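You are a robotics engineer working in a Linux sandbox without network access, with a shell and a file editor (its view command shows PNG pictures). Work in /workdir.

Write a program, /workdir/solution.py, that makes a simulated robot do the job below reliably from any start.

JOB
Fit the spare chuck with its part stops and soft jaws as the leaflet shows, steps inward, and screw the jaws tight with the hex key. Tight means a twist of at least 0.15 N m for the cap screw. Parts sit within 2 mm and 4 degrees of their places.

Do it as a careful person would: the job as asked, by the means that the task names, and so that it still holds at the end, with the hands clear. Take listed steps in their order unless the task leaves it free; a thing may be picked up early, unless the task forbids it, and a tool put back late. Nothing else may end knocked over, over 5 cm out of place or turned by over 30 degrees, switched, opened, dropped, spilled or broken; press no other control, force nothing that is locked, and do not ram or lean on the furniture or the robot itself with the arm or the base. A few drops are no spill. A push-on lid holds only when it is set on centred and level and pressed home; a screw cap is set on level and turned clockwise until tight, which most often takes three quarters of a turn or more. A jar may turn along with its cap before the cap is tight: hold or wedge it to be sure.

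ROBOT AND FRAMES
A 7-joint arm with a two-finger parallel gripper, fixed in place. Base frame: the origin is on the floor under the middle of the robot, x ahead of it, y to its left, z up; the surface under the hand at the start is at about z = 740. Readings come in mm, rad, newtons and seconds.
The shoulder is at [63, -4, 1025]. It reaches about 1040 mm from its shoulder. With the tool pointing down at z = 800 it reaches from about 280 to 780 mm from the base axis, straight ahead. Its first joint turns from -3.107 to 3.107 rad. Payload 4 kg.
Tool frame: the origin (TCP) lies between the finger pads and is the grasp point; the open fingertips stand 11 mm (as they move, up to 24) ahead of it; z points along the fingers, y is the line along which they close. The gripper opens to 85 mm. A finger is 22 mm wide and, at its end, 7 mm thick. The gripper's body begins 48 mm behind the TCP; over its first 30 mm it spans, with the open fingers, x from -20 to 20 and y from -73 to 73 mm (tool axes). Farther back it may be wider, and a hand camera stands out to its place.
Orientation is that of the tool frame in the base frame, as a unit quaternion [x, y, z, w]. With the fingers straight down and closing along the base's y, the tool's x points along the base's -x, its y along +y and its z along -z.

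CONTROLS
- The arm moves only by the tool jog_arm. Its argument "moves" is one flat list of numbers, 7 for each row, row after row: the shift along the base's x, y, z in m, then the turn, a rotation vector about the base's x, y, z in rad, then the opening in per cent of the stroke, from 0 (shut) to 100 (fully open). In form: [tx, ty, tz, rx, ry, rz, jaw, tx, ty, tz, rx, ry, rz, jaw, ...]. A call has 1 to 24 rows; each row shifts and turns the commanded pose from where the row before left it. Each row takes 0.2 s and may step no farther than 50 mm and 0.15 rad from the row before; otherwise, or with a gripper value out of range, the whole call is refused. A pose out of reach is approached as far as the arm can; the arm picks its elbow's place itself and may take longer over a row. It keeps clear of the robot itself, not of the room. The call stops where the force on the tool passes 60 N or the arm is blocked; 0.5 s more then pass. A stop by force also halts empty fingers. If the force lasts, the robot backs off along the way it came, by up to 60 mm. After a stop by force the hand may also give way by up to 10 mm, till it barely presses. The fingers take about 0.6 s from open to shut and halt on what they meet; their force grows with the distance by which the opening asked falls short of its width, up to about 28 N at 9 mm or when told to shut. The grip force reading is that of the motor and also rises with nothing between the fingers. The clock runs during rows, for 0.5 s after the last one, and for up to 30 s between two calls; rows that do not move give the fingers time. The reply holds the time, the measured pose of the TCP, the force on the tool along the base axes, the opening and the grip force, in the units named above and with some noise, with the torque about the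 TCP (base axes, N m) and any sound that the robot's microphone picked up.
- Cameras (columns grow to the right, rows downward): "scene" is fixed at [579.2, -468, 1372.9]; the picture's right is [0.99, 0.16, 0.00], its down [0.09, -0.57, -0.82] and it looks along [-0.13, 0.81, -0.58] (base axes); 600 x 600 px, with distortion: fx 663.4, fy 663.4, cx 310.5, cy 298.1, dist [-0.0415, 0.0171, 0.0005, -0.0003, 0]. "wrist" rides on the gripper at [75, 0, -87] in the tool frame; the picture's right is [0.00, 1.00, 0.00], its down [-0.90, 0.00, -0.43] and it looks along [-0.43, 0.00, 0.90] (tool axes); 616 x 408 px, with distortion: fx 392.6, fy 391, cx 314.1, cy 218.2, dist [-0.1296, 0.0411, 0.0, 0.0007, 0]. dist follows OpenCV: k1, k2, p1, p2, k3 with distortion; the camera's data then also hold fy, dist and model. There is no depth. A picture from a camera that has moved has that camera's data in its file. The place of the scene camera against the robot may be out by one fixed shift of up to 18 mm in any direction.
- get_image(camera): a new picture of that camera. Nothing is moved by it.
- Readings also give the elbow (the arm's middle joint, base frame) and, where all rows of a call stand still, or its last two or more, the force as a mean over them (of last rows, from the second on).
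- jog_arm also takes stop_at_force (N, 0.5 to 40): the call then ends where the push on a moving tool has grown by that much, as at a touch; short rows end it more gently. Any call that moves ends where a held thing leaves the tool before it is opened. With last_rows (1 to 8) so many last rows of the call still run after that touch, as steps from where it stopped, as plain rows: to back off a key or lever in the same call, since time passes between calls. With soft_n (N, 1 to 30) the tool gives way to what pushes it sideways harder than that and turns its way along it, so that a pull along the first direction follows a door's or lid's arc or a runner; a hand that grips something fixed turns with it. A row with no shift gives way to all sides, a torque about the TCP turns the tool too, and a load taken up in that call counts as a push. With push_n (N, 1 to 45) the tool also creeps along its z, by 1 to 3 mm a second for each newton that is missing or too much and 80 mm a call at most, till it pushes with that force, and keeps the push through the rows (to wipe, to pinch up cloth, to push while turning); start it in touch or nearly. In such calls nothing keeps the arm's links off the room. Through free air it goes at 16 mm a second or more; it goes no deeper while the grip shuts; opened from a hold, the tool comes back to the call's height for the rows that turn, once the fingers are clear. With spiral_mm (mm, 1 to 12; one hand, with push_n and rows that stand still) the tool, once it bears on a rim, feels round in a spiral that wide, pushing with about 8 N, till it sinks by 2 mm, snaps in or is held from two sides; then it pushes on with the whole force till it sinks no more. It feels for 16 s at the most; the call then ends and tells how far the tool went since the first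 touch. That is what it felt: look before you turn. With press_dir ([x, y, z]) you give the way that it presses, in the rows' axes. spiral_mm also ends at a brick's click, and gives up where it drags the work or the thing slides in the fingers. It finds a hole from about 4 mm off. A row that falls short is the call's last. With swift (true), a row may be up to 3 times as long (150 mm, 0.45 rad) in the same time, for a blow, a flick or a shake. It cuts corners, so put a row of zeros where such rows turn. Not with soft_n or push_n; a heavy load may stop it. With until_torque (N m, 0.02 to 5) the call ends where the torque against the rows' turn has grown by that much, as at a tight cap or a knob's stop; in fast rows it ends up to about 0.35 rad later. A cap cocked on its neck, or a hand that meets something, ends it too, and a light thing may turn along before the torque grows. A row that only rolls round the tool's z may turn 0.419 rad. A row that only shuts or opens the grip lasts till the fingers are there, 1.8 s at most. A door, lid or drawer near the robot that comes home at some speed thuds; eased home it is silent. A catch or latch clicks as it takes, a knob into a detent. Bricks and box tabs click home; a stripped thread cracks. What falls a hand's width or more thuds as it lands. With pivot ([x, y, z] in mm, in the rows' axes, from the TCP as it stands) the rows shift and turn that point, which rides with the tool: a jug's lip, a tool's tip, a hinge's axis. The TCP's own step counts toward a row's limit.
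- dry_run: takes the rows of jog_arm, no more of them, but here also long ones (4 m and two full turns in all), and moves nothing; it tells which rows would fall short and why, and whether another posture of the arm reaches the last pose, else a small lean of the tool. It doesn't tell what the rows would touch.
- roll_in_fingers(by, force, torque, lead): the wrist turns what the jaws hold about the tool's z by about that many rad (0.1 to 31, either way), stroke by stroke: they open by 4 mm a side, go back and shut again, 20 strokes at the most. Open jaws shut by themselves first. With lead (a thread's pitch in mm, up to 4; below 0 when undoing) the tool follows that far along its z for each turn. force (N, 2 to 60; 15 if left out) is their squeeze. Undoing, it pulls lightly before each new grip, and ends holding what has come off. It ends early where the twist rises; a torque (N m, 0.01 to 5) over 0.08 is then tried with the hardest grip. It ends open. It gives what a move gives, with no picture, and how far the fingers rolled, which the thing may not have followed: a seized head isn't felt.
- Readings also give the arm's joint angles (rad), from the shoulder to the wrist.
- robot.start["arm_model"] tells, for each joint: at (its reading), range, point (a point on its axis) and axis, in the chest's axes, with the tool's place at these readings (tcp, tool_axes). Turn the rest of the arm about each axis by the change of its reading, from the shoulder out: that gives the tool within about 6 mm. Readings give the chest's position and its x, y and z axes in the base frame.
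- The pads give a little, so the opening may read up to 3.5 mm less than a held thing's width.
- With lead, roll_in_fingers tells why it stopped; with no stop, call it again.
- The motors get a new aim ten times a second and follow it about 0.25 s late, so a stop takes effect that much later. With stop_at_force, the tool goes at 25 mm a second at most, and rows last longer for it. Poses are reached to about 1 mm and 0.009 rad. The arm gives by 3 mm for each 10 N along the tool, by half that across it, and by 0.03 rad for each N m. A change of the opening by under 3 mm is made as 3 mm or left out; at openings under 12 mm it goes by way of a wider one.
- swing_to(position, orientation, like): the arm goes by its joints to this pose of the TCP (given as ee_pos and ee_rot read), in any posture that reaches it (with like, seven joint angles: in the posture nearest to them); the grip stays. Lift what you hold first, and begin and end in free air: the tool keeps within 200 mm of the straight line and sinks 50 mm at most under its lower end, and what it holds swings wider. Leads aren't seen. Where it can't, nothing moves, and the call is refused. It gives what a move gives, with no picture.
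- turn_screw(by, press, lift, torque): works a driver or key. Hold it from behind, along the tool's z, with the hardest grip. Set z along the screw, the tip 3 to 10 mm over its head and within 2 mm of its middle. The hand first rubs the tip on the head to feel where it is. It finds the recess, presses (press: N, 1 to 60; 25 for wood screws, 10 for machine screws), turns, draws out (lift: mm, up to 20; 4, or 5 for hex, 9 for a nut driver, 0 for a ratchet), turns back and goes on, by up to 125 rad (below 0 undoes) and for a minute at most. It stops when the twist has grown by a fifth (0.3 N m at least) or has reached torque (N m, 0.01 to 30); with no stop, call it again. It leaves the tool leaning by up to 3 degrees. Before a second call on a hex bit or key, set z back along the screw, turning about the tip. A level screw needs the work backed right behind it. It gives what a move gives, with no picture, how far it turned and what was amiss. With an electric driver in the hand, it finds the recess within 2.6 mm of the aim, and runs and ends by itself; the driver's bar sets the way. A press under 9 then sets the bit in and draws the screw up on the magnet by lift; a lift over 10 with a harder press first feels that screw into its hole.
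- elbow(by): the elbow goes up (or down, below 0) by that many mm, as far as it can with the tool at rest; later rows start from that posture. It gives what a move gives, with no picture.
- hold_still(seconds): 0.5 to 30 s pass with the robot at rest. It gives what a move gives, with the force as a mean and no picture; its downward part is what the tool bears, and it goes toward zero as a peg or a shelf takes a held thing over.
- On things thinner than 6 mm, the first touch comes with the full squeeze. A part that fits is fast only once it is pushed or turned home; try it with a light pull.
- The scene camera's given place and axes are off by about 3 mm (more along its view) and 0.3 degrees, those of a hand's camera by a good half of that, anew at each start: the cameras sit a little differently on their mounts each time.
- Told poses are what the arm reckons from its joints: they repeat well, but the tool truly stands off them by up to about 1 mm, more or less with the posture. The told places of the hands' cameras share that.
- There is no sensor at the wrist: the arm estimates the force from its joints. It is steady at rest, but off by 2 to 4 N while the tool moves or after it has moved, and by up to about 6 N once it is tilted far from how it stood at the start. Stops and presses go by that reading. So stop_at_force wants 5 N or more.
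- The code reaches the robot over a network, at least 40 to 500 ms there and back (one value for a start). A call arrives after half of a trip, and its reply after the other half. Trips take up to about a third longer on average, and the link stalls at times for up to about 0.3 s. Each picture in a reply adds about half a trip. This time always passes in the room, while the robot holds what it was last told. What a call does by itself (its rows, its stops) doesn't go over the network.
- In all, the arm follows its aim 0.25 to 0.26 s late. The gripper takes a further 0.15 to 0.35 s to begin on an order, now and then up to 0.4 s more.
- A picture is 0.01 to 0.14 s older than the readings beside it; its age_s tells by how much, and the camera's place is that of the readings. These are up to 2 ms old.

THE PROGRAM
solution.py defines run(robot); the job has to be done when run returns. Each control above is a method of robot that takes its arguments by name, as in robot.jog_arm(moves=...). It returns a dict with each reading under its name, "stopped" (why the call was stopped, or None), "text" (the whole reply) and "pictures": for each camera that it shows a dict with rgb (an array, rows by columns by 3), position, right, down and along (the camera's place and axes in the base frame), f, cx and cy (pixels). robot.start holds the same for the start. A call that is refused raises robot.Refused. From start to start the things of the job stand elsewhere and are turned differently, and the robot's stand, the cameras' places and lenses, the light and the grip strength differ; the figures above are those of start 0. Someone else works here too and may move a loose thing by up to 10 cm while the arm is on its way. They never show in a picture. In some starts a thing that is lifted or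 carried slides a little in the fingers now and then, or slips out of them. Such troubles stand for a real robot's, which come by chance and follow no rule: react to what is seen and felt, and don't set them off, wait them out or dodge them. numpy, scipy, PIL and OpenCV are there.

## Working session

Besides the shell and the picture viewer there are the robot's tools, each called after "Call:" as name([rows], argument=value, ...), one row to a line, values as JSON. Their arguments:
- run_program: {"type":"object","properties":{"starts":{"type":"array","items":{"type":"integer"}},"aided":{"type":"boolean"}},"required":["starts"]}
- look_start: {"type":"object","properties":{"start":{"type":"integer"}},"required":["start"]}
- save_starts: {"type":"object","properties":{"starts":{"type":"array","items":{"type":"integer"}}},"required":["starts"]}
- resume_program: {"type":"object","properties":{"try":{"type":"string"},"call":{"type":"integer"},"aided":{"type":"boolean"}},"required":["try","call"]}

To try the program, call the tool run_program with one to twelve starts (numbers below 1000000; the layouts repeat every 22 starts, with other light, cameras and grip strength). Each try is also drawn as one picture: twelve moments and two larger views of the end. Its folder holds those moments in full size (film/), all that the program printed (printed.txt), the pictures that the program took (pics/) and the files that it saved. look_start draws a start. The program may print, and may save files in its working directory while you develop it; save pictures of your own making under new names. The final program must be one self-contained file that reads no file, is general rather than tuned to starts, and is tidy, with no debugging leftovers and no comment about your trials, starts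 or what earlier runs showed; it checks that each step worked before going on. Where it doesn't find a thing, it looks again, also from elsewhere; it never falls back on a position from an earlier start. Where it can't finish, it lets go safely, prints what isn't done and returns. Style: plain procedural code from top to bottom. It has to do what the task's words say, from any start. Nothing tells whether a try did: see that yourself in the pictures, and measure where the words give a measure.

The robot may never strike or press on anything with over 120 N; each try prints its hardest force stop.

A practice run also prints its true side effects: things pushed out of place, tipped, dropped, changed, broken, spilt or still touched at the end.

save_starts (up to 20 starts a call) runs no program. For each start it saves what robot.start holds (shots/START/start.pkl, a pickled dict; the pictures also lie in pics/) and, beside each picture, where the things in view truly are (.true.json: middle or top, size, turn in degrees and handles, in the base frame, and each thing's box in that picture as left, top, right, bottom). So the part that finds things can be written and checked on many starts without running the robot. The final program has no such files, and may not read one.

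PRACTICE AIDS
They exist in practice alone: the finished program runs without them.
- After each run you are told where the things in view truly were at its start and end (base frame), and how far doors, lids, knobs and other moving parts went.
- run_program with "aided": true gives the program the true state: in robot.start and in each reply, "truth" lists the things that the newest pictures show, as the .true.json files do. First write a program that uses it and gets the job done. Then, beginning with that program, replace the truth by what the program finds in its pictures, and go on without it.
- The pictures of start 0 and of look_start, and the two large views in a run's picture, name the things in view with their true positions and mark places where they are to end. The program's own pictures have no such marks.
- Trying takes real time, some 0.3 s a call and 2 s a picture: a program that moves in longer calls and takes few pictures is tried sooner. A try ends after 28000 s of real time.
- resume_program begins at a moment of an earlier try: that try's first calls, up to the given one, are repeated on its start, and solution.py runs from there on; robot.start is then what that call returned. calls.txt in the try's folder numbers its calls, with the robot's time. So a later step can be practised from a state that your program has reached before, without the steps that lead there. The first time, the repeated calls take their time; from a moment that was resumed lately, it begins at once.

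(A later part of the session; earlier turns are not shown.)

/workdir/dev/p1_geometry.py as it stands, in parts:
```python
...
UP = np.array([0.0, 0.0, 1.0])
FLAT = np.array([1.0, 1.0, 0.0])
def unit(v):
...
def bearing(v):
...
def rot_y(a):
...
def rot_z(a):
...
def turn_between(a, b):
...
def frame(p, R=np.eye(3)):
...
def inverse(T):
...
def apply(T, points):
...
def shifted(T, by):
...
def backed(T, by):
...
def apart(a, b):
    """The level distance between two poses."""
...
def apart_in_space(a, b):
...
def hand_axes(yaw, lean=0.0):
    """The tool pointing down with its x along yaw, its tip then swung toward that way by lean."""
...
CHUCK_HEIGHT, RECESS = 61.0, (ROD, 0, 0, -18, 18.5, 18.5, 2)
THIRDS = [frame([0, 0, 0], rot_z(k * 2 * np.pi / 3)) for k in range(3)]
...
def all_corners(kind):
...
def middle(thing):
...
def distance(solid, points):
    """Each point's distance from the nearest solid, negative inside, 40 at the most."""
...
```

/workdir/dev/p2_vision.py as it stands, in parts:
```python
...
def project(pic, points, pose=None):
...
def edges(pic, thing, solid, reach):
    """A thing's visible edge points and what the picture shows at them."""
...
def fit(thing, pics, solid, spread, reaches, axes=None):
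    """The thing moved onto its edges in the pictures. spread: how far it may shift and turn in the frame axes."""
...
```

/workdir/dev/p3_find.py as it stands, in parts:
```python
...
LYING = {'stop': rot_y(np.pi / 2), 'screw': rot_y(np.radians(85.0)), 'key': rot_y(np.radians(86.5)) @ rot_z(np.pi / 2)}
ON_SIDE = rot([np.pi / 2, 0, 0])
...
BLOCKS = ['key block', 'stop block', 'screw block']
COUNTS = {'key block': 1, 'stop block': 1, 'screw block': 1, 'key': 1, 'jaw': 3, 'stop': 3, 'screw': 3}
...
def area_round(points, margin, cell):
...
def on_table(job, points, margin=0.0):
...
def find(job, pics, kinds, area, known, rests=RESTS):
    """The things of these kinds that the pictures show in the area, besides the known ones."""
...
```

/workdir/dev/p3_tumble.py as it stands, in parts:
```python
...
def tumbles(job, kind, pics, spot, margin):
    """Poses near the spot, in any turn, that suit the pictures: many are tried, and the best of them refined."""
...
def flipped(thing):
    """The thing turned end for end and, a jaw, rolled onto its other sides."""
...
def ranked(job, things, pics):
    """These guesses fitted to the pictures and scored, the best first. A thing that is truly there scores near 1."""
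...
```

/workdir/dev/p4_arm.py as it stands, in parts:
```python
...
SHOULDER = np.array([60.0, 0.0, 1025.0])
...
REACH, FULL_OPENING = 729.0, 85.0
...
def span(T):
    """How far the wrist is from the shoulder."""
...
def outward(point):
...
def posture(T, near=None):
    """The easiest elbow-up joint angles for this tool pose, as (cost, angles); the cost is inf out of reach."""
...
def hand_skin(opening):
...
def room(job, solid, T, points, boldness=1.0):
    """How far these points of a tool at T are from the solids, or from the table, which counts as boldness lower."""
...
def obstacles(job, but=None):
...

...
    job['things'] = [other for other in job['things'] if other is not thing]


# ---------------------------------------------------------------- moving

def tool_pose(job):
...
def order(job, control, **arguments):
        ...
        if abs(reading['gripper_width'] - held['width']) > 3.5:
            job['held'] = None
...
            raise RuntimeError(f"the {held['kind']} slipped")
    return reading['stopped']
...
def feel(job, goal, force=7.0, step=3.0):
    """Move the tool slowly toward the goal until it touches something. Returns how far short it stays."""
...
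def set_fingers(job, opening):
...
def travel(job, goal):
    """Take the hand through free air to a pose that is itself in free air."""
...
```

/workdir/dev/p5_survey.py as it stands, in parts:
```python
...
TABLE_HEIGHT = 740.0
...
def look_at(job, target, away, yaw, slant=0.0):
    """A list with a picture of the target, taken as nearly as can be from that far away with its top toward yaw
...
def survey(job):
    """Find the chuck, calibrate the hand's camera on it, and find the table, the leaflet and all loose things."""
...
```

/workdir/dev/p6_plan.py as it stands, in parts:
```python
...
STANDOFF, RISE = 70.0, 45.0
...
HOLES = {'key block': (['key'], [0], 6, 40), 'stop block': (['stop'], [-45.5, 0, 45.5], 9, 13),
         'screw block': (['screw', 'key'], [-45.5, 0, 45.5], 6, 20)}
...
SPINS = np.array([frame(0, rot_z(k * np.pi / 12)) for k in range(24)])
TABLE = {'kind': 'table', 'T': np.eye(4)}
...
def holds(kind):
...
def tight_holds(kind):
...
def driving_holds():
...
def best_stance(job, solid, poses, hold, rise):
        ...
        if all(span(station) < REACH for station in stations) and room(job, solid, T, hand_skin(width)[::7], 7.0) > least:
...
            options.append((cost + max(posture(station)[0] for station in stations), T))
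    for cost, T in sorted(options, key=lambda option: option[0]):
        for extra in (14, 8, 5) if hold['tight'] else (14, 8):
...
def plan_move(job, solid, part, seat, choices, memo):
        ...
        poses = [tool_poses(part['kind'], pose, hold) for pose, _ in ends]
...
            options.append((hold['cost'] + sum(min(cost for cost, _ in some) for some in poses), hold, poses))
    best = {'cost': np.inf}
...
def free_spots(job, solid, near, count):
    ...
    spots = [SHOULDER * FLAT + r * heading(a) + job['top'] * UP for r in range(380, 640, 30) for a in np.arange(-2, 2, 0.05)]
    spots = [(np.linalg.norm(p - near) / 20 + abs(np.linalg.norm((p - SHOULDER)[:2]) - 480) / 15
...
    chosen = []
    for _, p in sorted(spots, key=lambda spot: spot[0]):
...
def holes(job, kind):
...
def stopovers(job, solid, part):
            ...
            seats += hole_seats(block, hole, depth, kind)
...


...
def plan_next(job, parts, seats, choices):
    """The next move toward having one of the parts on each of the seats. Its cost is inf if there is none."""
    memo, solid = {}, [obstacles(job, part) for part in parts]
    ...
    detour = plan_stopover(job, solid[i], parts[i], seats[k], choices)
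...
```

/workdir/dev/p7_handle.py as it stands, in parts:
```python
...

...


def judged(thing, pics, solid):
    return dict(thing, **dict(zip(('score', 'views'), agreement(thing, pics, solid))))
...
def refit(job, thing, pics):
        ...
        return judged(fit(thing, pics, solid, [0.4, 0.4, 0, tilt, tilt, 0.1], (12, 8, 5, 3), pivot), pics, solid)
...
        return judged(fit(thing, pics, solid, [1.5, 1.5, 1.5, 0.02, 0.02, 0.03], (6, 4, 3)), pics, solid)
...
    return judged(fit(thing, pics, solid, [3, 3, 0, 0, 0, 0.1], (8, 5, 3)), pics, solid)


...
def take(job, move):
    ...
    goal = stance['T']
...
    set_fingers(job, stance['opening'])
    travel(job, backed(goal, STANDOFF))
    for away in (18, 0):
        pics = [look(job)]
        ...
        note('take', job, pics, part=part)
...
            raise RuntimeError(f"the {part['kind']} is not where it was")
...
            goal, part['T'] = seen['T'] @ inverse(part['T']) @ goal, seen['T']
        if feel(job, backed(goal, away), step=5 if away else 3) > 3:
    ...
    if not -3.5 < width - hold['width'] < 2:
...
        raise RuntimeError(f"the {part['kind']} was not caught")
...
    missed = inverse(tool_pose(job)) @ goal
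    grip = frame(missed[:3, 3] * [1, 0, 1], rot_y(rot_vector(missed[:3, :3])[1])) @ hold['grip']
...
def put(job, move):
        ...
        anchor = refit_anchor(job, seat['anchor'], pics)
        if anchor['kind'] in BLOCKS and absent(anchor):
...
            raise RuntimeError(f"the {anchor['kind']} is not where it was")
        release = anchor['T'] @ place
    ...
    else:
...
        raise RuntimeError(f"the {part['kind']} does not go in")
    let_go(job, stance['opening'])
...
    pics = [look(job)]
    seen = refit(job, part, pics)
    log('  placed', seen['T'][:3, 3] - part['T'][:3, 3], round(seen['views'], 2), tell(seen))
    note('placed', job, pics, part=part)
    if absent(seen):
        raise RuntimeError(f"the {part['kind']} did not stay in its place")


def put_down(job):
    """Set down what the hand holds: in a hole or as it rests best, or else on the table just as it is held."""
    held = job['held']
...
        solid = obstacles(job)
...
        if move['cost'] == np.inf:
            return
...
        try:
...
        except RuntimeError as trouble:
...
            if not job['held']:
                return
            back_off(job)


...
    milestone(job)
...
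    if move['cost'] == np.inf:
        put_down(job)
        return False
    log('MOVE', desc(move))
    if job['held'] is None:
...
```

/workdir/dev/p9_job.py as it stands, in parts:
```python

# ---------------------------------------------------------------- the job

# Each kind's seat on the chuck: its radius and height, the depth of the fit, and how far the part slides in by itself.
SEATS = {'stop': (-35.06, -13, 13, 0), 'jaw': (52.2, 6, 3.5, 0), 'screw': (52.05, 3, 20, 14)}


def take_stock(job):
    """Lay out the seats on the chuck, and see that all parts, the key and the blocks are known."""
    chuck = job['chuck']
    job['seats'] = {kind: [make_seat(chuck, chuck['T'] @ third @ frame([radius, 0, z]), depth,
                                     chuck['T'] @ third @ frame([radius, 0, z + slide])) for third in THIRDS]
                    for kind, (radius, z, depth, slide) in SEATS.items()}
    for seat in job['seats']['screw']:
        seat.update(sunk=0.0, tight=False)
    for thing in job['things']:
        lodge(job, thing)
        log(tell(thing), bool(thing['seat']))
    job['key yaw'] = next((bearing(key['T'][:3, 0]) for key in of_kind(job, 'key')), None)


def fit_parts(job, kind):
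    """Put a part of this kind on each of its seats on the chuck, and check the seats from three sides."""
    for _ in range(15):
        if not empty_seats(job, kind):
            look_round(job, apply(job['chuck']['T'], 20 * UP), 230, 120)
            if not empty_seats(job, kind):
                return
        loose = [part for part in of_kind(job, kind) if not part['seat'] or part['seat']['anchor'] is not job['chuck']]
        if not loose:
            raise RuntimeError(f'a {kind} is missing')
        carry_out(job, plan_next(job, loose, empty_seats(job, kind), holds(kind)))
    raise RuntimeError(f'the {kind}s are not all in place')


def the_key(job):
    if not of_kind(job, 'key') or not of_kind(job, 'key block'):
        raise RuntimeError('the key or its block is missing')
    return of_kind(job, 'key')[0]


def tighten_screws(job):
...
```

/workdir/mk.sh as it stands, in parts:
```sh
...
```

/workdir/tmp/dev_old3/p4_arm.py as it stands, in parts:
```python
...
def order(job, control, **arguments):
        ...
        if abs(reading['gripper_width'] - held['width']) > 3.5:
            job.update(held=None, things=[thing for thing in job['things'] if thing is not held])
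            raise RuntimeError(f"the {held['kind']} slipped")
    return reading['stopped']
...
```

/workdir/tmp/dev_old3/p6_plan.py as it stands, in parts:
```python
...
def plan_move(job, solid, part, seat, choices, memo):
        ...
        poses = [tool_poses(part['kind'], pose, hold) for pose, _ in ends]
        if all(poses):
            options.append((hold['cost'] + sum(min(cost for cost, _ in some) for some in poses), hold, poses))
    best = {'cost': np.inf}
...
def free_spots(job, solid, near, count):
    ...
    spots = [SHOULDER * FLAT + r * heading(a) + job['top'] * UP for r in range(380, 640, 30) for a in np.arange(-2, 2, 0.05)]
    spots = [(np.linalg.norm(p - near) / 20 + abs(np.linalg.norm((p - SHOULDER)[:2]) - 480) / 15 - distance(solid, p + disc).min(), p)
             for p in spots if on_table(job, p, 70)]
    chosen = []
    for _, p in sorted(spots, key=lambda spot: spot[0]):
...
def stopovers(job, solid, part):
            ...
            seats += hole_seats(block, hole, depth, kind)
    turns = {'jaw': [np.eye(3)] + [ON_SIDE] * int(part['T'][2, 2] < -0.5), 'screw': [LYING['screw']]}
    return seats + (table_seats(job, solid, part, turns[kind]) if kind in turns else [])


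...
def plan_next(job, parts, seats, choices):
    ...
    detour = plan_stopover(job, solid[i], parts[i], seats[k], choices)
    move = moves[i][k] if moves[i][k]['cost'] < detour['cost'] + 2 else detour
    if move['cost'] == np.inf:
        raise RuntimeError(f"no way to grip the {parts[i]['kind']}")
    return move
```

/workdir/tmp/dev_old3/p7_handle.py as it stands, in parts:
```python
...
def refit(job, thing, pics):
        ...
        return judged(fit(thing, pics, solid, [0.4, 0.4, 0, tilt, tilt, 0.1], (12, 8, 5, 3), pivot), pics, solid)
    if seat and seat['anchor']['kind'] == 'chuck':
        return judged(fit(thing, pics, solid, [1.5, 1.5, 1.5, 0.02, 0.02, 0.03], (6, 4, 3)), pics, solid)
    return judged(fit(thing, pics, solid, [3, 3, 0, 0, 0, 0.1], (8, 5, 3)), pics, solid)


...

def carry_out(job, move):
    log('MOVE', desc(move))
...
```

View /workdir/tmp/a.png

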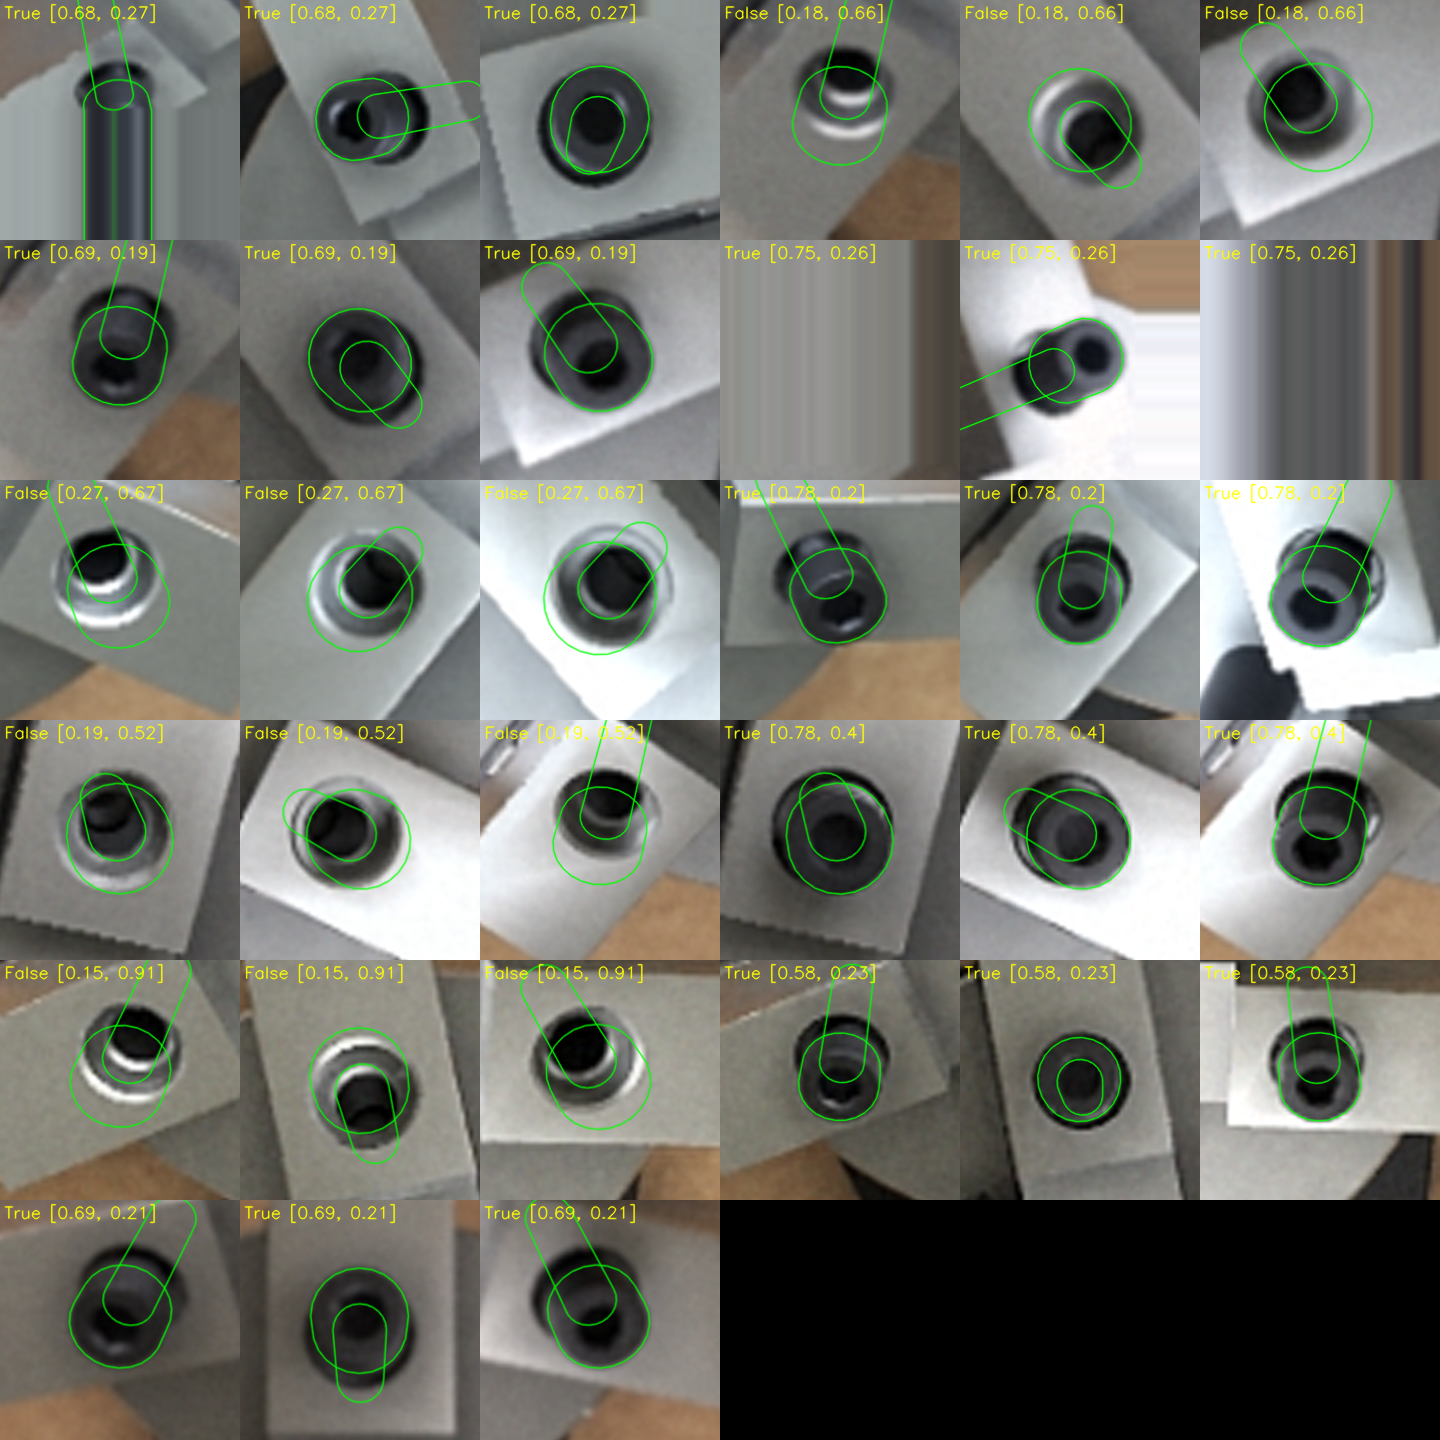

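```bash
cd /workdir && cp -r dev tmp/dev_old3 && python - <<'EOF'
import re
def sub(path, old, new):
    s=open(path).read(); assert s.count(old)==1, (path, old, s.count(old)); open(path,'w').write(s.replace(old,new))

# ---- p4: forget
sub('dev/p4_arm.py', """# ---------------------------------------------------------------- moving
""", """def forget(job, thing):
    job['things'] = [other for other in job['things'] if other is not thing]


# ---------------------------------------------------------------- moving
""")
sub('dev/p4_arm.py', """            job.update(held=None, things=[thing for thing in job['things'] if thing is not held])
""", """            job['held'] = None
            forget(job, held)
""")

# ---- p6: planning
sub('dev/p6_plan.py', """            options.append((cost + max(posture(station)[0] for station in stations), T))
""", """            cost += 3 * sum(apart_in_space(T, other) + 50 * np.linalg.norm(turn_between(T, other)) < 20 for other in job['failed'])
            options.append((cost + max(posture(station)[0] for station in stations), T))
""")
sub('dev/p6_plan.py', """        if all(poses):
""", """        if poses and all(poses):
""")
sub('dev/p6_plan.py', """    spots = [(np.linalg.norm(p - near) / 20 + abs(np.linalg.norm((p - SHOULDER)[:2]) - 480) / 15 - distance(solid, p + disc).min(), p)
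             for p in spots if on_table(job, p, 70)]
""", """    spots = [(np.linalg.norm(p - near) / 20 + abs(np.linalg.norm((p - SHOULDER)[:2]) - 480) / 15
              - min(distance(solid, p + disc).min(), 25), p) for p in spots if on_table(job, p, 70)]
""")
sub('dev/p6_plan.py', """    turns = {'jaw': [np.eye(3)] + [ON_SIDE] * int(part['T'][2, 2] < -0.5), 'screw': [LYING['screw']]}
    return seats + (table_seats(job, solid, part, turns[kind]) if kind in turns else [])
""", """    return seats + table_seats(job, solid, part, (FALLEN_TURNS if part.get('fallen') else TABLE_TURNS)[kind])
""")
sub('dev/p6_plan.py', """SPINS = np.array(""", """# How each kind may be set down on the table, and how one that has fallen may be, to right it by stages.
TABLE_TURNS = {'jaw': [np.eye(3)], 'screw': [LYING['screw']], 'stop': [], 'key': []}
FALLEN_TURNS = {'jaw': [np.eye(3), ON_SIDE, ON_SIDE.T, rot_y(np.pi / 2)], 'screw': [LYING['screw']],
                'stop': [LYING['stop']], 'key': [LYING['key'], LYING['key'] @ rot_z(np.pi)]}
SPINS = np.array(""")
sub('dev/p6_plan.py', """    \"\"\"The next move toward having one of the parts on each of the seats.\"\"\"""", """    \"\"\"The next move toward having one of the parts on each of the seats. Its cost is inf if there is none.\"\"\"""")
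sub('dev/p6_plan.py', """    move = moves[i][k] if moves[i][k]['cost'] < detour['cost'] + 2 else detour
    if move['cost'] == np.inf:
        raise RuntimeError(f"no way to grip the {parts[i]['kind']}")
    return move
""", """    return moves[i][k] if moves[i][k]['cost'] < detour['cost'] + 2 else detour
""")

# ---- p7: measuring
sub('dev/p7_handle.py', """    if seat and seat['anchor']['kind'] == 'chuck':
        return judged(fit(thing, pics, solid, [1.5, 1.5, 1.5, 0.02, 0.02, 0.03], (6, 4, 3)), pics, solid)
    return judged(fit(thing, pics, solid, [3, 3, 0, 0, 0, 0.1], (8, 5, 3)), pics, solid)
""", """    if on_chuck(thing) and thing['kind'] == 'screw':
        # An empty counterbore looks like a head that is flush with the jaw, so the two are weighed against each other.
        seen, flush = (judged(fit(dict(thing, T=T), pics, solid, [0.5, 0.5, 0.3, 0, 0, 0], (4, 3)), pics, solid)
                       for T in (thing['T'], shifted(thing['T'], -10 * UP)))
        return dict(seen, score=0.4 + seen['score'] - max(flush['score'], 0.25))
    if on_chuck(thing):
        return judged(fit(thing, pics, solid, [1.5, 1.5, 1.5, 0.02, 0.02, 0.03], (6, 4, 3)), pics, solid)
    if thing.get('fallen'):
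        return judged(fit(thing, pics, solid, [1, 1, 0, 0, 0, 0.03], (4, 3)), pics, solid)
    return judged(fit(thing, pics, solid, [3, 3, 0, 0, 0, 0.1], (8, 5, 3)), pics, solid)
""")
sub('dev/p7_handle.py', """def judged(thing""", """def on_chuck(thing):
    return bool(thing.get('seat')) and thing['seat']['anchor']['kind'] == 'chuck'


def judged(thing""")
sub('dev/p7_handle.py', """        if absent(seen):
            raise RuntimeError(f"the {part['kind']} is not where it was")
        if seen['views'] > 0.2:
""", """        if absent(seen) and not part.get('fallen'):
            raise RuntimeError(f"the {part['kind']} is not where it was")
        if seen['views'] > 0.2 and not absent(seen):
""")
sub('dev/p7_handle.py', """    set_fingers(job, stance['opening'])
    travel(job, backed(goal, STANDOFF))
""", """    job['failed'].append(goal)
    set_fingers(job, stance['opening'])
    travel(job, backed(goal, STANDOFF))
""")
sub('dev/p7_handle.py', """        raise RuntimeError(f"the {part['kind']} was not caught")
""", """        job['duds'].append(middle(part))
        raise RuntimeError(f"the {part['kind']} was not caught")
    job['failed'].pop()
""")
sub('dev/p7_handle.py', """        if anchor['kind'] in BLOCKS and absent(anchor):
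""", """        if anchor['kind'] in BLOCKS and absent(anchor):
            forget(job, seat['anchor'])
""")
sub('dev/p7_handle.py', """    else:
        raise RuntimeError(f"the {part['kind']} does not go in")
    let_go(job, stance['opening'])
    part.update(T=seat_pose(seat), seat=seat)
""", """    else:
        job['failed'].append(stance['T'])
        raise RuntimeError(f"the {part['kind']} does not go in")
    let_go(job, stance['opening'])
    if part.get('fallen') and seat['anchor'] is TABLE:
        forget(job, part)
        return search(job, middle(part))
    part.update(T=seat_pose(seat), seat=seat, fallen=False)
""")
s=open('dev/p7_handle.py').read()
i=s.index('def carry_out')
s=s[:i]+'''def put_down(job):
    """Set down what the hand holds: in a hole or as it rests best, or else on the table just as it is held."""
    held = job['held']
    for attempt in range(4):
        solid = obstacles(job)
        moves = [dict(plan_move(job, solid, held, seat, [], {}), bonus=10 + 5 * seat_pose(seat)[2, 2])
                 for seat in (stopovers(job, solid, held) if attempt < 3 else [])]
        moves += [dict(plan_move(job, solid, held, seat, [], {}), bonus=0)
                  for seat in table_seats(job, solid, held, [held['T'][:3, :3]])]
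        move = min(moves, key=lambda m: m['cost'] - m['bonus'], default={'cost': np.inf})
        if move['cost'] == np.inf:
            return
        held['fallen'] = held.get('fallen') or not move['bonus']
        try:
            log('PUT DOWN', desc(move))
            return put(job, move)
        except RuntimeError as trouble:
            log('PRINT in put_down', trouble)
            if not job['held']:
                return
            back_off(job)


def advance(job, parts, seats, choices):
    """Make one move toward having the parts on the seats, and tell whether it brought one there.
    The seat None stands for the hand. A part in a tight spot is first lifted out with any grip at all."""
    move = plan_next(job, parts, seats, choices)
    milestone(job)
    if move['cost'] == np.inf and job['held'] is None:
        lifts = [plan_move(job, obstacles(job, part), part, None, tight_holds(part['kind']), {}) for part in parts]
        lift = min(lifts, key=lambda m: m['cost'])
        if lift['cost'] == np.inf:
            raise RuntimeError(f"no way to grip the {parts[0]['kind']}")
        log('LIFT', desc(lift))
        take(job, lift)
        move = plan_next(job, [job['held']], seats, choices)
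    if move['cost'] == np.inf:
        put_down(job)
        return False
    log('MOVE', desc(move))
    if job['held'] is None:
        take(job, move)
    if move['seat'] is not None:
        put(job, move)
    return any(move['seat'] is seat for seat in seats)


# ---------------------------------------------------------------- keeping track, and troubles

# From where a spot is looked at: the turn round it and the slant.
THREE_SIDES = [(-1.8, -0.35), (0, 0), (1.8, -0.35)]
FIVE_SIDES = [(-2.1, -0.43), (-0.7, -0.43), (0, 0.15), (0.7, -0.43), (2.1, -0.43)]


def lodge(job, thing):
    """Note whether a thing sits properly on one of the chuck's seats or stands in a block's hole."""
    kind, thing['seat'] = thing['kind'], None
    for seat in job['seats'].get(kind, []):
        there = dict(thing, T=seat_pose(seat))
        shift, turn = np.abs(middle(thing) - middle(there)), np.abs(turn_between(thing['T'], there['T']))
        if max(shift[:2]) < 2 and shift[2] < (1.5 if kind == 'jaw' else 3) and max(turn[:3 if kind == 'jaw' else 2]) < 0.07:
            thing.update(there, seat=seat)
    for block, hole, depth in holes(job, kind):
        if np.linalg.norm(thing['T'][:3, 3] - hole) < 5 and thing['T'][2, 2] > 0.95:
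            thing['T'] = shifted(thing['T'], (hole - thing['T'][:3, 3]) * UP)
            thing['seat'] = make_seat(block, thing['T'], depth)


def empty_seats(job, kind):
    return [seat for seat in job['seats'][kind] if not any(part.get('seat') is seat for part in of_kind(job, kind))]


def missing(job):
    return [kind for kind, count in COUNTS.items() if len(of_kind(job, kind)) < count]


def circle(job, spot, away, sides):
    set_fingers(job, FULL_OPENING)
    return [pic for turn, slant in sides for pic in look_at(job, spot, away, outward(spot) + turn, slant)]


def restock(job, pics):
    """Check the known things and the empty seats against these pictures, and strike out what is gone."""
    note('restock', job, pics)
    for thing in job['things']:
        if thing['kind'] in COUNTS and not thing.get('fallen') and not (on_chuck(thing) and thing['seat'].get('sunk')):
            seen = refit(job, thing, pics)
            if seen['views'] > 0.5 and seen['score'] < 0.45:
                log('  gone', tell(seen))
                forget(job, thing)
            elif seen['views'] > 0.9:
                if on_chuck(thing): log('  seated', middle(seen) - middle(thing), np.degrees(turn_between(thing['T'], seen['T'])), round(seen['views'], 1), tell(seen))
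                was_seated, thing['T'] = on_chuck(thing), seen['T']
                lodge(job, thing)
                thing['fallen'] = was_seated and not on_chuck(thing)
    for kind in job['seats']:
        for seat in empty_seats(job, kind) if kind != 'screw' or not empty_seats(job, 'jaw') else []:
            seen = refit(job, {'kind': kind, 'T': seat_pose(seat), 'seat': seat}, pics)
            lodge(job, seen)
            if kind in missing(job) and seen['views'] > 0.9 and seen['score'] > 0.55 and seen['seat'] is seat:
                log('  found on seat', tell(seen))
                job['things'].append(seen)


def candidates(job, pics, spot, margin):
    """The poses round the spot at which the pictures may show a missing part or the key, the likeliest first."""
    kinds = [kind for kind in missing(job) if kind not in BLOCKS and pics]
    usual = find(job, pics, kinds, area_round([spot], margin + 40, 1.5), job['things'])
    return ranked(job, usual + [thing for kind in kinds for thing in tumbles(job, kind, pics, spot, margin)], pics)


def examine(job, spot):
    """A list with the missing thing that close pictures of the spot suit best, however it lies."""
    pics = circle(job, spot, 220, FIVE_SIDES)
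    found = ranked(job, [turned for thing in candidates(job, pics, spot, 20)[:1] for turned in flipped(thing)], pics)[:1]
    for thing in found:
        lowest = apply(thing['T'], all_corners(thing['kind']))[:, 2].min()
        thing['T'] = shifted(thing['T'], max(job['top'] - lowest, 0) * UP)
        lodge(job, thing)
        thing['fallen'] = not thing['seat']
        thing['score'] += 0.15 * bool(thing['seat']) - 0.08 * sum(np.linalg.norm(middle(thing) - p) < 12 for p in job['duds'])
        log('  examined', tell(thing), bool(thing['seat']))
    note('examine', job, pics, found=found)
    return found


def adopt(job, found, least):
    """Add the things with more than this score to the known ones, as far as such things are missing."""
    for thing in sorted(found, key=lambda thing: -thing['score']):
        taken = any(np.linalg.norm(middle(thing) - middle(other)) < 8 for other in job['things'])
        if thing['score'] > least and thing['kind'] in missing(job) and not taken:
            log('  found', tell(thing))
            job['things'].append(thing)


def search(job, first):
    """Take stock round that spot, and then farther and farther away from it as long as something is missing."""
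    tiles = [apply(job['chuck']['T'], [x, y, 20 - CHUCK_HEIGHT]) for x in (0, -220, 180) for y in range(-660, 661, 220)]
    tiles = [p for p in tiles if on_table(job, p, -60) and np.linalg.norm((p - SHOULDER)[:2]) < 900]
    visited, found = [], []
    for spot in [first] + sorted(tiles, key=lambda p: np.linalg.norm(p - first)):
        pics = circle(job, spot, 330, THREE_SIDES)
        restock(job, pics)
        if pics and set(missing(job)) & set(BLOCKS):
            job['things'] += find(job, pics, BLOCKS, area_round([spot], 250, 3.0), job['things'])
        most = len(visited) + 2 + len(missing(job))
        for guess in candidates(job, pics, spot, 150):
            fresh = all(np.linalg.norm(middle(guess) - p) > 20 for p in visited + [middle(thing) for thing in found])
            if guess['score'] > 0.45 and guess['kind'] in missing(job) and fresh and len(visited) < most:
                log('  guess', tell(guess))
                visited.append(middle(guess))
                found += examine(job, middle(guess))
                adopt(job, found, 0.74)
        if not missing(job):
            return
    adopt(job, found, 0.58)


def back_off(job):
    """Take the hand out from among the things, along its fingers or upward."""
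    here = job['aim'] = tool_pose(job)
    solid, points = obstacles(job), hand_skin(round(job['reading']['gripper_width']))
    ways = [60 * UP] if job['held'] else [-60 * here[:3, 2], 60 * UP]
    way = max(ways, key=lambda way: room(job, solid, shifted(here, way / 3), points) - 50 * (span(shifted(here, way)) > REACH))
    feel(job, shifted(here, way), force=25, step=5)
    job['aim'] = tool_pose(job)


def free_hand(job):
    """Get the hand empty and clear of the things."""
    if job['held']:
        back_off(job)
        put_down(job)
    job['held'] = None
    set_fingers(job, min(max(job['opening'], job['reading']['gripper_width'] + 8), FULL_OPENING))
    back_off(job)


def recover(job):
    """After a trouble: look afresh at the things round that place, and seek what has fallen or is missing."""
    spot = apply(tool_pose(job), [0, 0, 50]) * FLAT + (job['top'] + 20) * UP
    milestone(job)
    free_hand(job)
    job['things'] = [thing for thing in job['things'] if not thing.get('fallen')]
    search(job, spot)


def persist(job, step, *arguments):
    """Do a step, and after a trouble look again and start it anew."""
    for attempt in range(10):
        try:
            if attempt:
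                recover(job)
            return step(job, *arguments)
        except (RuntimeError, job['robot'].Refused) as trouble:
            print(f'trouble: {trouble}')
    raise RuntimeError('too many troubles')
'''
open('dev/p7_handle.py','w').write(s)
EOF
OMP_NUM_THREADS=1 python - <<'EOF'
exec(open('/workdir/tmp/lib.py').read())
for d in sorted(glob.glob('runs/025_start*')):
    f=sorted(glob.glob(d+'/job_*.pkl'))[0]; job=pickle.load(open(f,'rb'))
    t=np.c_[job['table'][:,0],np.zeros(len(job['table']))]; q=apply(inverse(job['chuck']['T']),t)
    print(d,q.min(0)[:2],q.max(0)[:2],[apply(inverse(job['chuck']['T']),x['T'][:3,3])[:2] for x in job['things'] if x['kind'] in('leaflet','wall')], job['chuck']['T'][:2,3])
EOF
```

```text
runs/025_start0 [-236.87 -650.54] [456.08 650.53] [array([227.17,  93.34]), array([416.08,  -0.  ])] [572.63 289.7 ]
runs/025_start1 [-230.46 -692.99] [459.26 671.58] [array([148.05,  70.79]), array([419.26,  -0.  ])] [714.06  78.27]
runs/025_start13 [-230.22 -710.03] [454.9  650.07] [array([198.01, -20.01]), array([414.9,   0. ])] [660.26 149.65]
runs/025_start15 [-230.3  -709.99] [454.9  719.91] [array([193.98, -43.98]), array([414.9,   0. ])] [299.69 609.86]
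runs/025_start2 [-233.82 -717.55] [421.08 650.83] [array([193.17,  42.38]), array([381.08,  -0.  ])] [ 431.4  -431.46]
runs/025_start3 [-230.01 -707.2 ] [406.72 653.99] [array([ 218.64, -101.82]), array([366.72,   0.  ])] [360.17 431.75]
runs/025_start4 [-230.16 -717.67] [364.42 657.76] [array([ 221.61, -132.94]), array([324.42,   0.  ])] [502.33 289.38]
runs/025_start6 [-230.19 -714.99] [415.09 650.07] [array([181.98,  67.98]), array([375.09,  -0.  ])] [660.3   0. ]
```

```bash
cd /workdir && python - <<'EOF'
def sub(path, old, new):
    s=open(path).read(); assert s.count(old)==1, (path, old, s.count(old)); open(path,'w').write(s.replace(old,new))
sub('dev/p7_handle.py', """    tiles = [apply(job['chuck']['T'], [x, y, 20 - CHUCK_HEIGHT]) for x in (0, -220, 180) for y in range(-660, 661, 220)]
    tiles = [p for p in tiles if on_table(job, p, -60) and np.linalg.norm((p - SHOULDER)[:2]) < 900]
""", """    grid = [(0, 0)] + [(x, y) for x in (-110, 110, 320) for y in range(-550, 551, 220)]
    tiles = [apply(job['chuck']['T'], [x, y, 20 - CHUCK_HEIGHT]) for x, y in grid]
    tiles = [p for p in tiles if on_table(job, p, -60) and np.linalg.norm((p - SHOULDER)[:2]) < 900]
""")
open('dev/p9_job.py','w').write('''

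# ---------------------------------------------------------------- the job

# Each kind's seat on the chuck: its radius and height, the depth of the fit, and how far the part slides in by itself.
SEATS = {'stop': (-35.06, -13, 13, 0), 'jaw': (52.2, 6, 3.5, 0), 'screw': (52.05, 3, 20, 14)}


def take_stock(job):
    """Lay out the seats on the chuck, and see that all parts, the key and the blocks are known."""
    survey(job)
    chuck = job['chuck']
    job['seats'] = {kind: [make_seat(chuck, chuck['T'] @ third @ frame([radius, 0, z]), depth,
                                     chuck['T'] @ third @ frame([radius, 0, z + slide])) for third in THIRDS]
                    for kind, (radius, z, depth, slide) in SEATS.items()}
    for seat in job['seats']['screw']:
        seat.update(sunk=0.0, tight=False)
    for thing in job['things']:
        lodge(job, thing)
        log(tell(thing), bool(thing['seat']))
    if missing(job):
        search(job, chuck['T'][:3, 3])
    job['key yaw'] = bearing(the_key(job)['T'][:3, 0])


def fit_parts(job, kinds):
    """Put a part on each of the chuck's seats for these kinds, in their order, and check the seats from three sides."""
    for _ in range(30):
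        if not any(empty_seats(job, kind) for kind in kinds):
            restock(job, circle(job, apply(job['chuck']['T'], 20 * UP), 230, THREE_SIDES))
        kind = next((kind for kind in kinds if empty_seats(job, kind)), None)
        if kind is None:
            return
        loose = [part for part in of_kind(job, kind) if not on_chuck(part)]
        in_the_way = [part for part in loose if apart(frame(middle(part)), job['chuck']['T']) < 85]
        if not loose:
            raise RuntimeError(f'a {kind} is missing')
        advance(job, in_the_way or loose, empty_seats(job, kind), holds(kind))
    raise RuntimeError('the parts do not stay in their places')


def the_key(job):
    if not of_kind(job, 'key') or not of_kind(job, 'key block'):
        raise RuntimeError('the key or its block is missing')
    return of_kind(job, 'key')[0]


def tighten_screws(job):
    """Get the key straight into the fingers, by way of stopovers if need be, and tighten each screw."""
    if any(empty_seats(job, kind) for kind in SEATS):
        fit_parts(job, list(SEATS))
    job['key out'] = True
    if not any(advance(job, [the_key(job)], [None], driving_holds()) for _ in range(6)):
        raise RuntimeError('no straight grip on the key')
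    for seat in job['seats']['screw']:
        if not seat['tight']:
            milestone(job)
            tighten(job, seat)


def return_key(job):
    """Stand the key in its block, turned as it was found."""
    _, _, floor, depth = HOLES['key block']
    for _ in range(6):
        key, block = the_key(job), of_kind(job, 'key block')[0]
        home = make_seat(block, frame(apply(block['T'], floor * UP), rot_z(job['key yaw'])), depth)
        if advance(job, [key], [home], holds('key')):
            job['key out'] = False
            return
    raise RuntimeError('the key does not get back to its block')


def clear_away(job):
    """Leave the hand empty, open and well above the table."""
    if job['held']:
        free_hand(job)
    spot = (job['chuck']['T'][:3, 3] - SHOULDER) * FLAT
    travel(job, frame(SHOULDER * FLAT + 430 * unit(spot) + (job['top'] + 260) * UP, hand_axes(bearing(spot))))
    set_fingers(job, FULL_OPENING)


def attempt(job, step, *arguments):
    """Do a step if it can be done, and tell whether it was."""
    try:
        step(job, *arguments)
        return True
    except (RuntimeError, job['robot'].Refused) as trouble:
        print(f'given up: {trouble}')
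        return False


def undone(job):
    if not job['seats']:
        return ['the chuck is not fitted']
    counts = {f'{kind}s not fitted': len(empty_seats(job, kind)) for kind in SEATS}
    counts['screws not tight'] = sum(not seat['tight'] for seat in job['seats']['screw'])
    counts['key not back in its block'] = int(job['key out'])
    return [f'{count} {what}' for what, count in counts.items() if count]


def run(robot):
    robot = wrap_robot(robot)
    job = {'robot': robot, 'reading': robot.start, 'opening': FULL_OPENING, 'trim': np.eye(4), 'top': TABLE_HEIGHT,
           'things': [], 'held': None, 'seats': {}, 'failed': [], 'duds': [], 'key out': False,
           'random': np.random.default_rng(0)}
    job['aim'] = tool_pose(job)
    steps = [(fit_parts, list(SEATS)[:count]) for count in (1, 2, 3)] + [(tighten_screws,)]
    if attempt(job, take_stock) and not all(attempt(job, persist, *step) for step in steps):
        attempt(job, free_hand)
    if job['key out']:
        attempt(job, persist, return_key)
    if job['seats']:
        attempt(job, clear_away)
    print('not done: ' + ', '.join(undone(job)) if undone(job) else 'done')
    log('END', job['reading']['t'], 'cpu', time.process_time())
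''')
EOF
./mk.sh && cat tmp/t20.py && sed -n 1,5p runs/025_start1/calls.txt; grep -n -E "MOVE|grip |sunk|PRINT" runs/025_start1/log.txt | tail -50 | cut -c1-220
```

```text
exec(open('/workdir/tmp/lib.py').read())
ims=[]
for what,pics,job,more in notes(sys.argv[1],sys.argv[2].split(',')):
    p=bright(pics[0]); h=more.get('part') or job['held']
    im=draw(p,[],1.3)
    if h:
        m=edges(p,h,obstacles(job,h),3)
        for uv in project(p,m['points']): cv2.circle(im,tuple(np.round(((uv+0.5)*1.3-0.5)*16).astype(int)),10,(0,255,0),-1,cv2.LINE_AA,4)
    ims.append(label(im[:,140:660].copy(),what))
sel=[int(a) for a in sys.argv[3:]] or range(len(ims))
grid([ims[i] for i in sel][:6],3)
1 5.2 s swing_to
2 10.0 s swing_to
3 14.8 s swing_to
4 15.9 s hold_still
5 15.9 s get_image
443:  sunk 9 [ 1.41 -0.3  21.71]
447:  grip 10 [-0.26 -0.13 -0.71] -0.4 tip [0.48 0.76 0.72] [0.61 0.63] 0.68
453:  sunk 0 [ 0.39 -0.12 22.71]
455:  grip 1 [-0.21  0.01 -0.02] -0.6 tip [0.32 1.03 0.02] [0.44 0.63] 0.7
460:  sunk 1 [ 0.68  0.04 22.5 ]
464:  sunk 2 [-0.33  1.13 22.71]
468:  sunk 3 [-0.7  -0.82 22.59]
472:  sunk 4 [ 0.57  1.53 22.81]
476:  sunk 5 [-0.73  2.43 22.61]
480:  sunk 6 [-2.22  0.44 22.7 ]
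484:  sunk 7 [-0.93 -0.77 22.71]
488:  sunk 8 [ 0.37 -0.97 22.71]
492:  sunk 9 [ 1.47  0.03 22.61]
495:PRINT trouble: the key does not go in
498:MOVE key   r747 cost 1.4 w15.9 hc0 | take c1.4 lean 55 open 29.9 span 566 | put c1.4 lean 55 open 29.9 span 566 -> screw block
502:  grip 10 [-0.22 -0.17 -2.47] -5.8 tip [ 7.41 -4.77  3.29] [0.5  0.63] 0.69
508:  sunk 0 [ 0.2   0.07 24.17]
510:  grip 1 [-0.23  0.04 -0.54] 0.4 tip [-0.27  0.39  0.51] [0.57 0.63] 0.81
515:  sunk 1 [-0.02  0.73 24.78]
519:  sunk 2 [-1.02  1.23 24.78]
523:  sunk 3 [-1.39 -0.14 24.67]
527:  sunk 4 [ 0.18  1.73 24.78]
531:  sunk 5 [-0.75  2.4  24.64]
535:  sunk 6 [-2.19  1.16 24.67]
539:  sunk 7 [-1.72 -0.67 24.78]
543:  sunk 8 [ 0.24 -0.69 24.79]
547:  sunk 9 [ 1.24  0.79 24.61]
551:  grip 1 [-0.18 -0.07 -0.22] -0.3 tip [ 0.45 -0.35  0.24] [0.84 0.62] 0.82
557:  sunk 0 [-0.17  0.53 24.57]
559:  grip 1 [-0.18 -0.02 -0.03] -0.1 tip [ 0.25 -0.17  0.04] [0.86 0.63] 0.85
564:  sunk 1 [ 1.36 -0.51 24.86]
568:  sunk 2 [-0.75  0.94 24.76]
572:  sunk 3 [-0.24 -0.91 24.76]
576:  sunk 4 [ 1.11  1.6  24.89]
580:  sunk 5 [-0.25  1.34 24.76]
584:  sunk 6 [-1.75  0.14 24.96]
588:  sunk 7 [-1.35 -1.96 24.56]
592:  sunk 8 [ 0.75 -2.06 24.36]
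596:  sunk 9 [ 1.65 -0.26 24.66]
600:MOVE key   r824 cost 1.2 w15.9 hc0 | take c1.2 lean 48 open 29.9 span 629 | put c1.2 lean 48 open 29.9 span 629 -> table
623:  grip 10 [-0.14 -0.02  6.32] 1.1 tip [-0.76  1.35 -6.33] [0.46 0.6 ] 0.59
628:  sunk 0 [0.51 0.22 1.89]
649:MOVE key   r586 cost 0.1 w70 hc0 | take c0.1 lean 3 open 84 span 611 | put c0.1 lean 3 open 84 span 611 -> hand
655:PRINT trouble: the key is not where it was
698:PRINT trouble: the key or its block is missing
737:PRINT trouble: the key or its block is missing
776:PRINT trouble: the key or its block is missing
814:PRINT trouble: the key or its block is missing
852:PRINT trouble: the key or its block is missing
853:PRINT Traceback (most recent call last):
```

```bash
cd /workdir && cat > tmp/t52.py <<'EOF'
exec(open('/workdir/tmp/lib.py').read())
out=[]
for d in sorted(glob.glob('runs/025_start*')):
    for what,pics,job,more in notes(d,['grip']):
        h=job['held']
        if h['kind']!='key': continue
        tr=[u for u in pics[0]['truth'] if u['name']=='hex key']
        lean=np.degrees(np.arccos(-h['grip'][2,2]))
        if lean<5 and h['width']>60 and sum(o[0]==d and o[4]<5 for o in out)>2: continue
        out.append((d,pics[0],job,tr[0] if tr else None,lean))
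        print(len(out)-1,d,h['width'],round(lean),middle(h),np.degrees(np.arccos(h['T'][2,2])).round(1),tr and (tr[0]['centre'],tr[0]['tilt'],tr[0]['foot_top_z']))
pickle.dump(out,open('data/keygrips.pkl','wb'))
EOF
OMP_NUM_THREADS=1 python tmp/t52.py; ls data | head -5; ls data | wc -l; ls tmp/rp tmp/variant | head; sed -n 1,40p tmp/t21.py
```

```text
0 runs/025_start0 16.1 30 [715.87  16.56 838.65] 2.7 ([716.0, 15.0, 833.0], 3, [784.0, 882.0])
1 runs/025_start1 15.9 60 [ 793.27 -129.86  837.97] 2.8 ([795.0, -126.0, 836.0], 3, [787.0, 884.0])
2 runs/025_start1 15.9 54 [ 793.08 -129.24  815.31] 2.7 ([793.0, -129.0, 813.0], 6, [763.0, 864.0])
3 runs/025_start1 15.9 53 [ 793.46 -128.63  837.71] 2.9 ([793.0, -130.0, 836.0], 6, [785.0, 887.0])
4 runs/025_start1 15.9 53 [ 794.08 -130.23  816.01] 2.9 ([793.0, -131.0, 813.0], 7, [762.0, 865.0])
5 runs/025_start1 15.9 52 [ 857.53 -193.65  838.24] 2.8 ([856.0, -193.0, 836.0], 5, [786.0, 886.0])
6 runs/025_start1 15.9 47 [ 856.88 -193.9   817.45] 3.1 ([852.0, -191.0, 813.0], 11, [760.0, 866.0])
7 runs/025_start1 15.9 47 [ 856.89 -193.9   837.51] 2.8 ([852.0, -191.0, 833.0], 11, [779.0, 886.0])
8 runs/025_start1 15.9 47 [ 856.85 -193.54  817.83] 3.1 ([851.0, -190.0, 813.0], 11, [760.0, 867.0])
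9 runs/025_start1 15.9 47 [589.67 255.11 832.23] 2.8 ([587.0, 261.0, 824.0], 14, [769.0, 878.0])
10 runs/025_start15 16.0 30 [501.75 518.61 837.63] 2.8 ([502.0, 518.0, 838.0], 2, [790.0, 886.0])
11 runs/025_start15 69.5 0 [298.51 659.72 914.24] 1.6 ([299.0, 660.0, 910.0], 2, [861.0, 958.0])
12 runs/025_start15 69.5 0 [298.77 659.75 913.48] 2.3 ([300.0, 660.0, 914.0], 2, [866.0, 962.0])
13 runs/025_start15 69.5 0 [299.05 660.13 913.11] 1.9 ([300.0, 660.0, 914.0], 2, [865.0, 962.0])
14 runs/025_start15 16.0 30 [499.09 627.84 856.03] 0.3 ([500.0, 628.0, 856.0], 2, [808.0, 904.0])
15 runs/025_start15 16.0 30 [499.42 628.48 832.72] 0.2 ([500.0, 629.0, 833.0], 1, [785.0, 881.0])
16 runs/025_start2 69.7 0 [ 468.19 -468.42  914.43] 0.1 ([469.0, -469.0, 915.0], 1, [867.0, 963.0])
17 runs/025_start2 69.7 1 [ 468.58 -467.51  914.18] 0.3 ([468.0, -468.0, 915.0], 1, [867.0, 963.0])
18 runs/025_start2 69.7 1 [ 468.12 -469.05  913.24] 0.1 ([468.0, -469.0, 914.0], 0, [867.0, 962.0])
19 runs/025_start3 69.7 0 [396.94 468.43 914.55] 0.1 ([397.0, 468.0, 914.0], 2, [867.0, 962.0])
20 runs/025_start3 69.7 1 [397.26 469.21 914.97] 0.3 ([398.0, 469.0, 915.0], 0, [868.0, 963.0])
21 runs/025_start3 69.7 0 [396.38 468.22 913.79] 0.1 ([397.0, 468.0, 914.0], 0, [867.0, 962.0])
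22 runs/025_start6 15.9 30 [ 568.62 -293.73  839.03] 2.7 ([568.0, -294.0, 839.0], 3, [791.0, 887.0])
23 runs/025_start6 69.6 0 [712.26  -0.33 914.42] 0.1 ([713.0, -1.0, 915.0], 1, [867.0, 963.0])
24 runs/025_start6 69.6 1 [712.24  -0.07 914.49] 0.2 ([712.0, -1.0, 915.0], 0, [868.0, 963.0])
25 runs/025_start6 69.6 1 [712.34   0.01 912.95] 0.1 ([712.0, 0.0, 914.0], 0, [866.0, 962.0])
26 runs/025_start6 15.9 30 [ 810.25 -283.56  855.9 ] 0.2 ([811.0, -285.0, 857.0], 1, [809.0, 904.0])
0
1
10
11
13
89
tmp/variant

tmp/rp:
job.pkl
log.txt
record.pkl
exec(open('/workdir/tmp/lib.py').read())
ims=[]
for what,pics,job,more in notes(sys.argv[1],['take','grip']):
    p=bright(pics[0]); h=more.get('part') or job['held']
    im=draw(p,[],4)
    m=edges(p,h,obstacles(job,h),4)
    for uv,q in zip(project(p,m['points']),m['uv']):
        cv2.circle(im,tuple(np.round(((uv+0.5)*4-0.5)*16).astype(int)),14,(0,255,0),-1,cv2.LINE_AA,4)
        cv2.circle(im,tuple(np.round(((q+0.5)*4-0.5)*16).astype(int)),14,(255,255,0),-1,cv2.LINE_AA,4)
    end=apply(h['T'],[[35,0,83],[-35,0,83]]); end=end[np.argmin(project(p,end)[:,1])]
    ims.append(label(crop(p,im,end,4,60),what))
grid(ims[:3],3)
```

```bash
cd /workdir && cat > tmp/t53.py <<'EOF'
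exec(open('/workdir/tmp/lib.py').read())
out=pickle.load(open('data/keygrips.pkl','rb')); ims=[]
for i in map(int,sys.argv[1:]):
    d,p,job,tr,lean=out[i]; h=job['held']; p=bright(p)
    im=draw(p,[],2.4); m=edges(p,h,obstacles(job,h),4)
    for uv in project(p,m['points']): cv2.circle(im,tuple(np.round(((uv+0.5)*2.4-0.5)*16).astype(int)),12,(0,255,0),-1,cv2.LINE_AA,4)
    ims.append(label(im[60:900,500:1000].copy(),f'{i} lean {lean:.0f}'))
grid(ims,4)
EOF
OMP_NUM_THREADS=1 python tmp/t53.py 0 1 2 5 6 9 14 22
```

```text
(no output)
```

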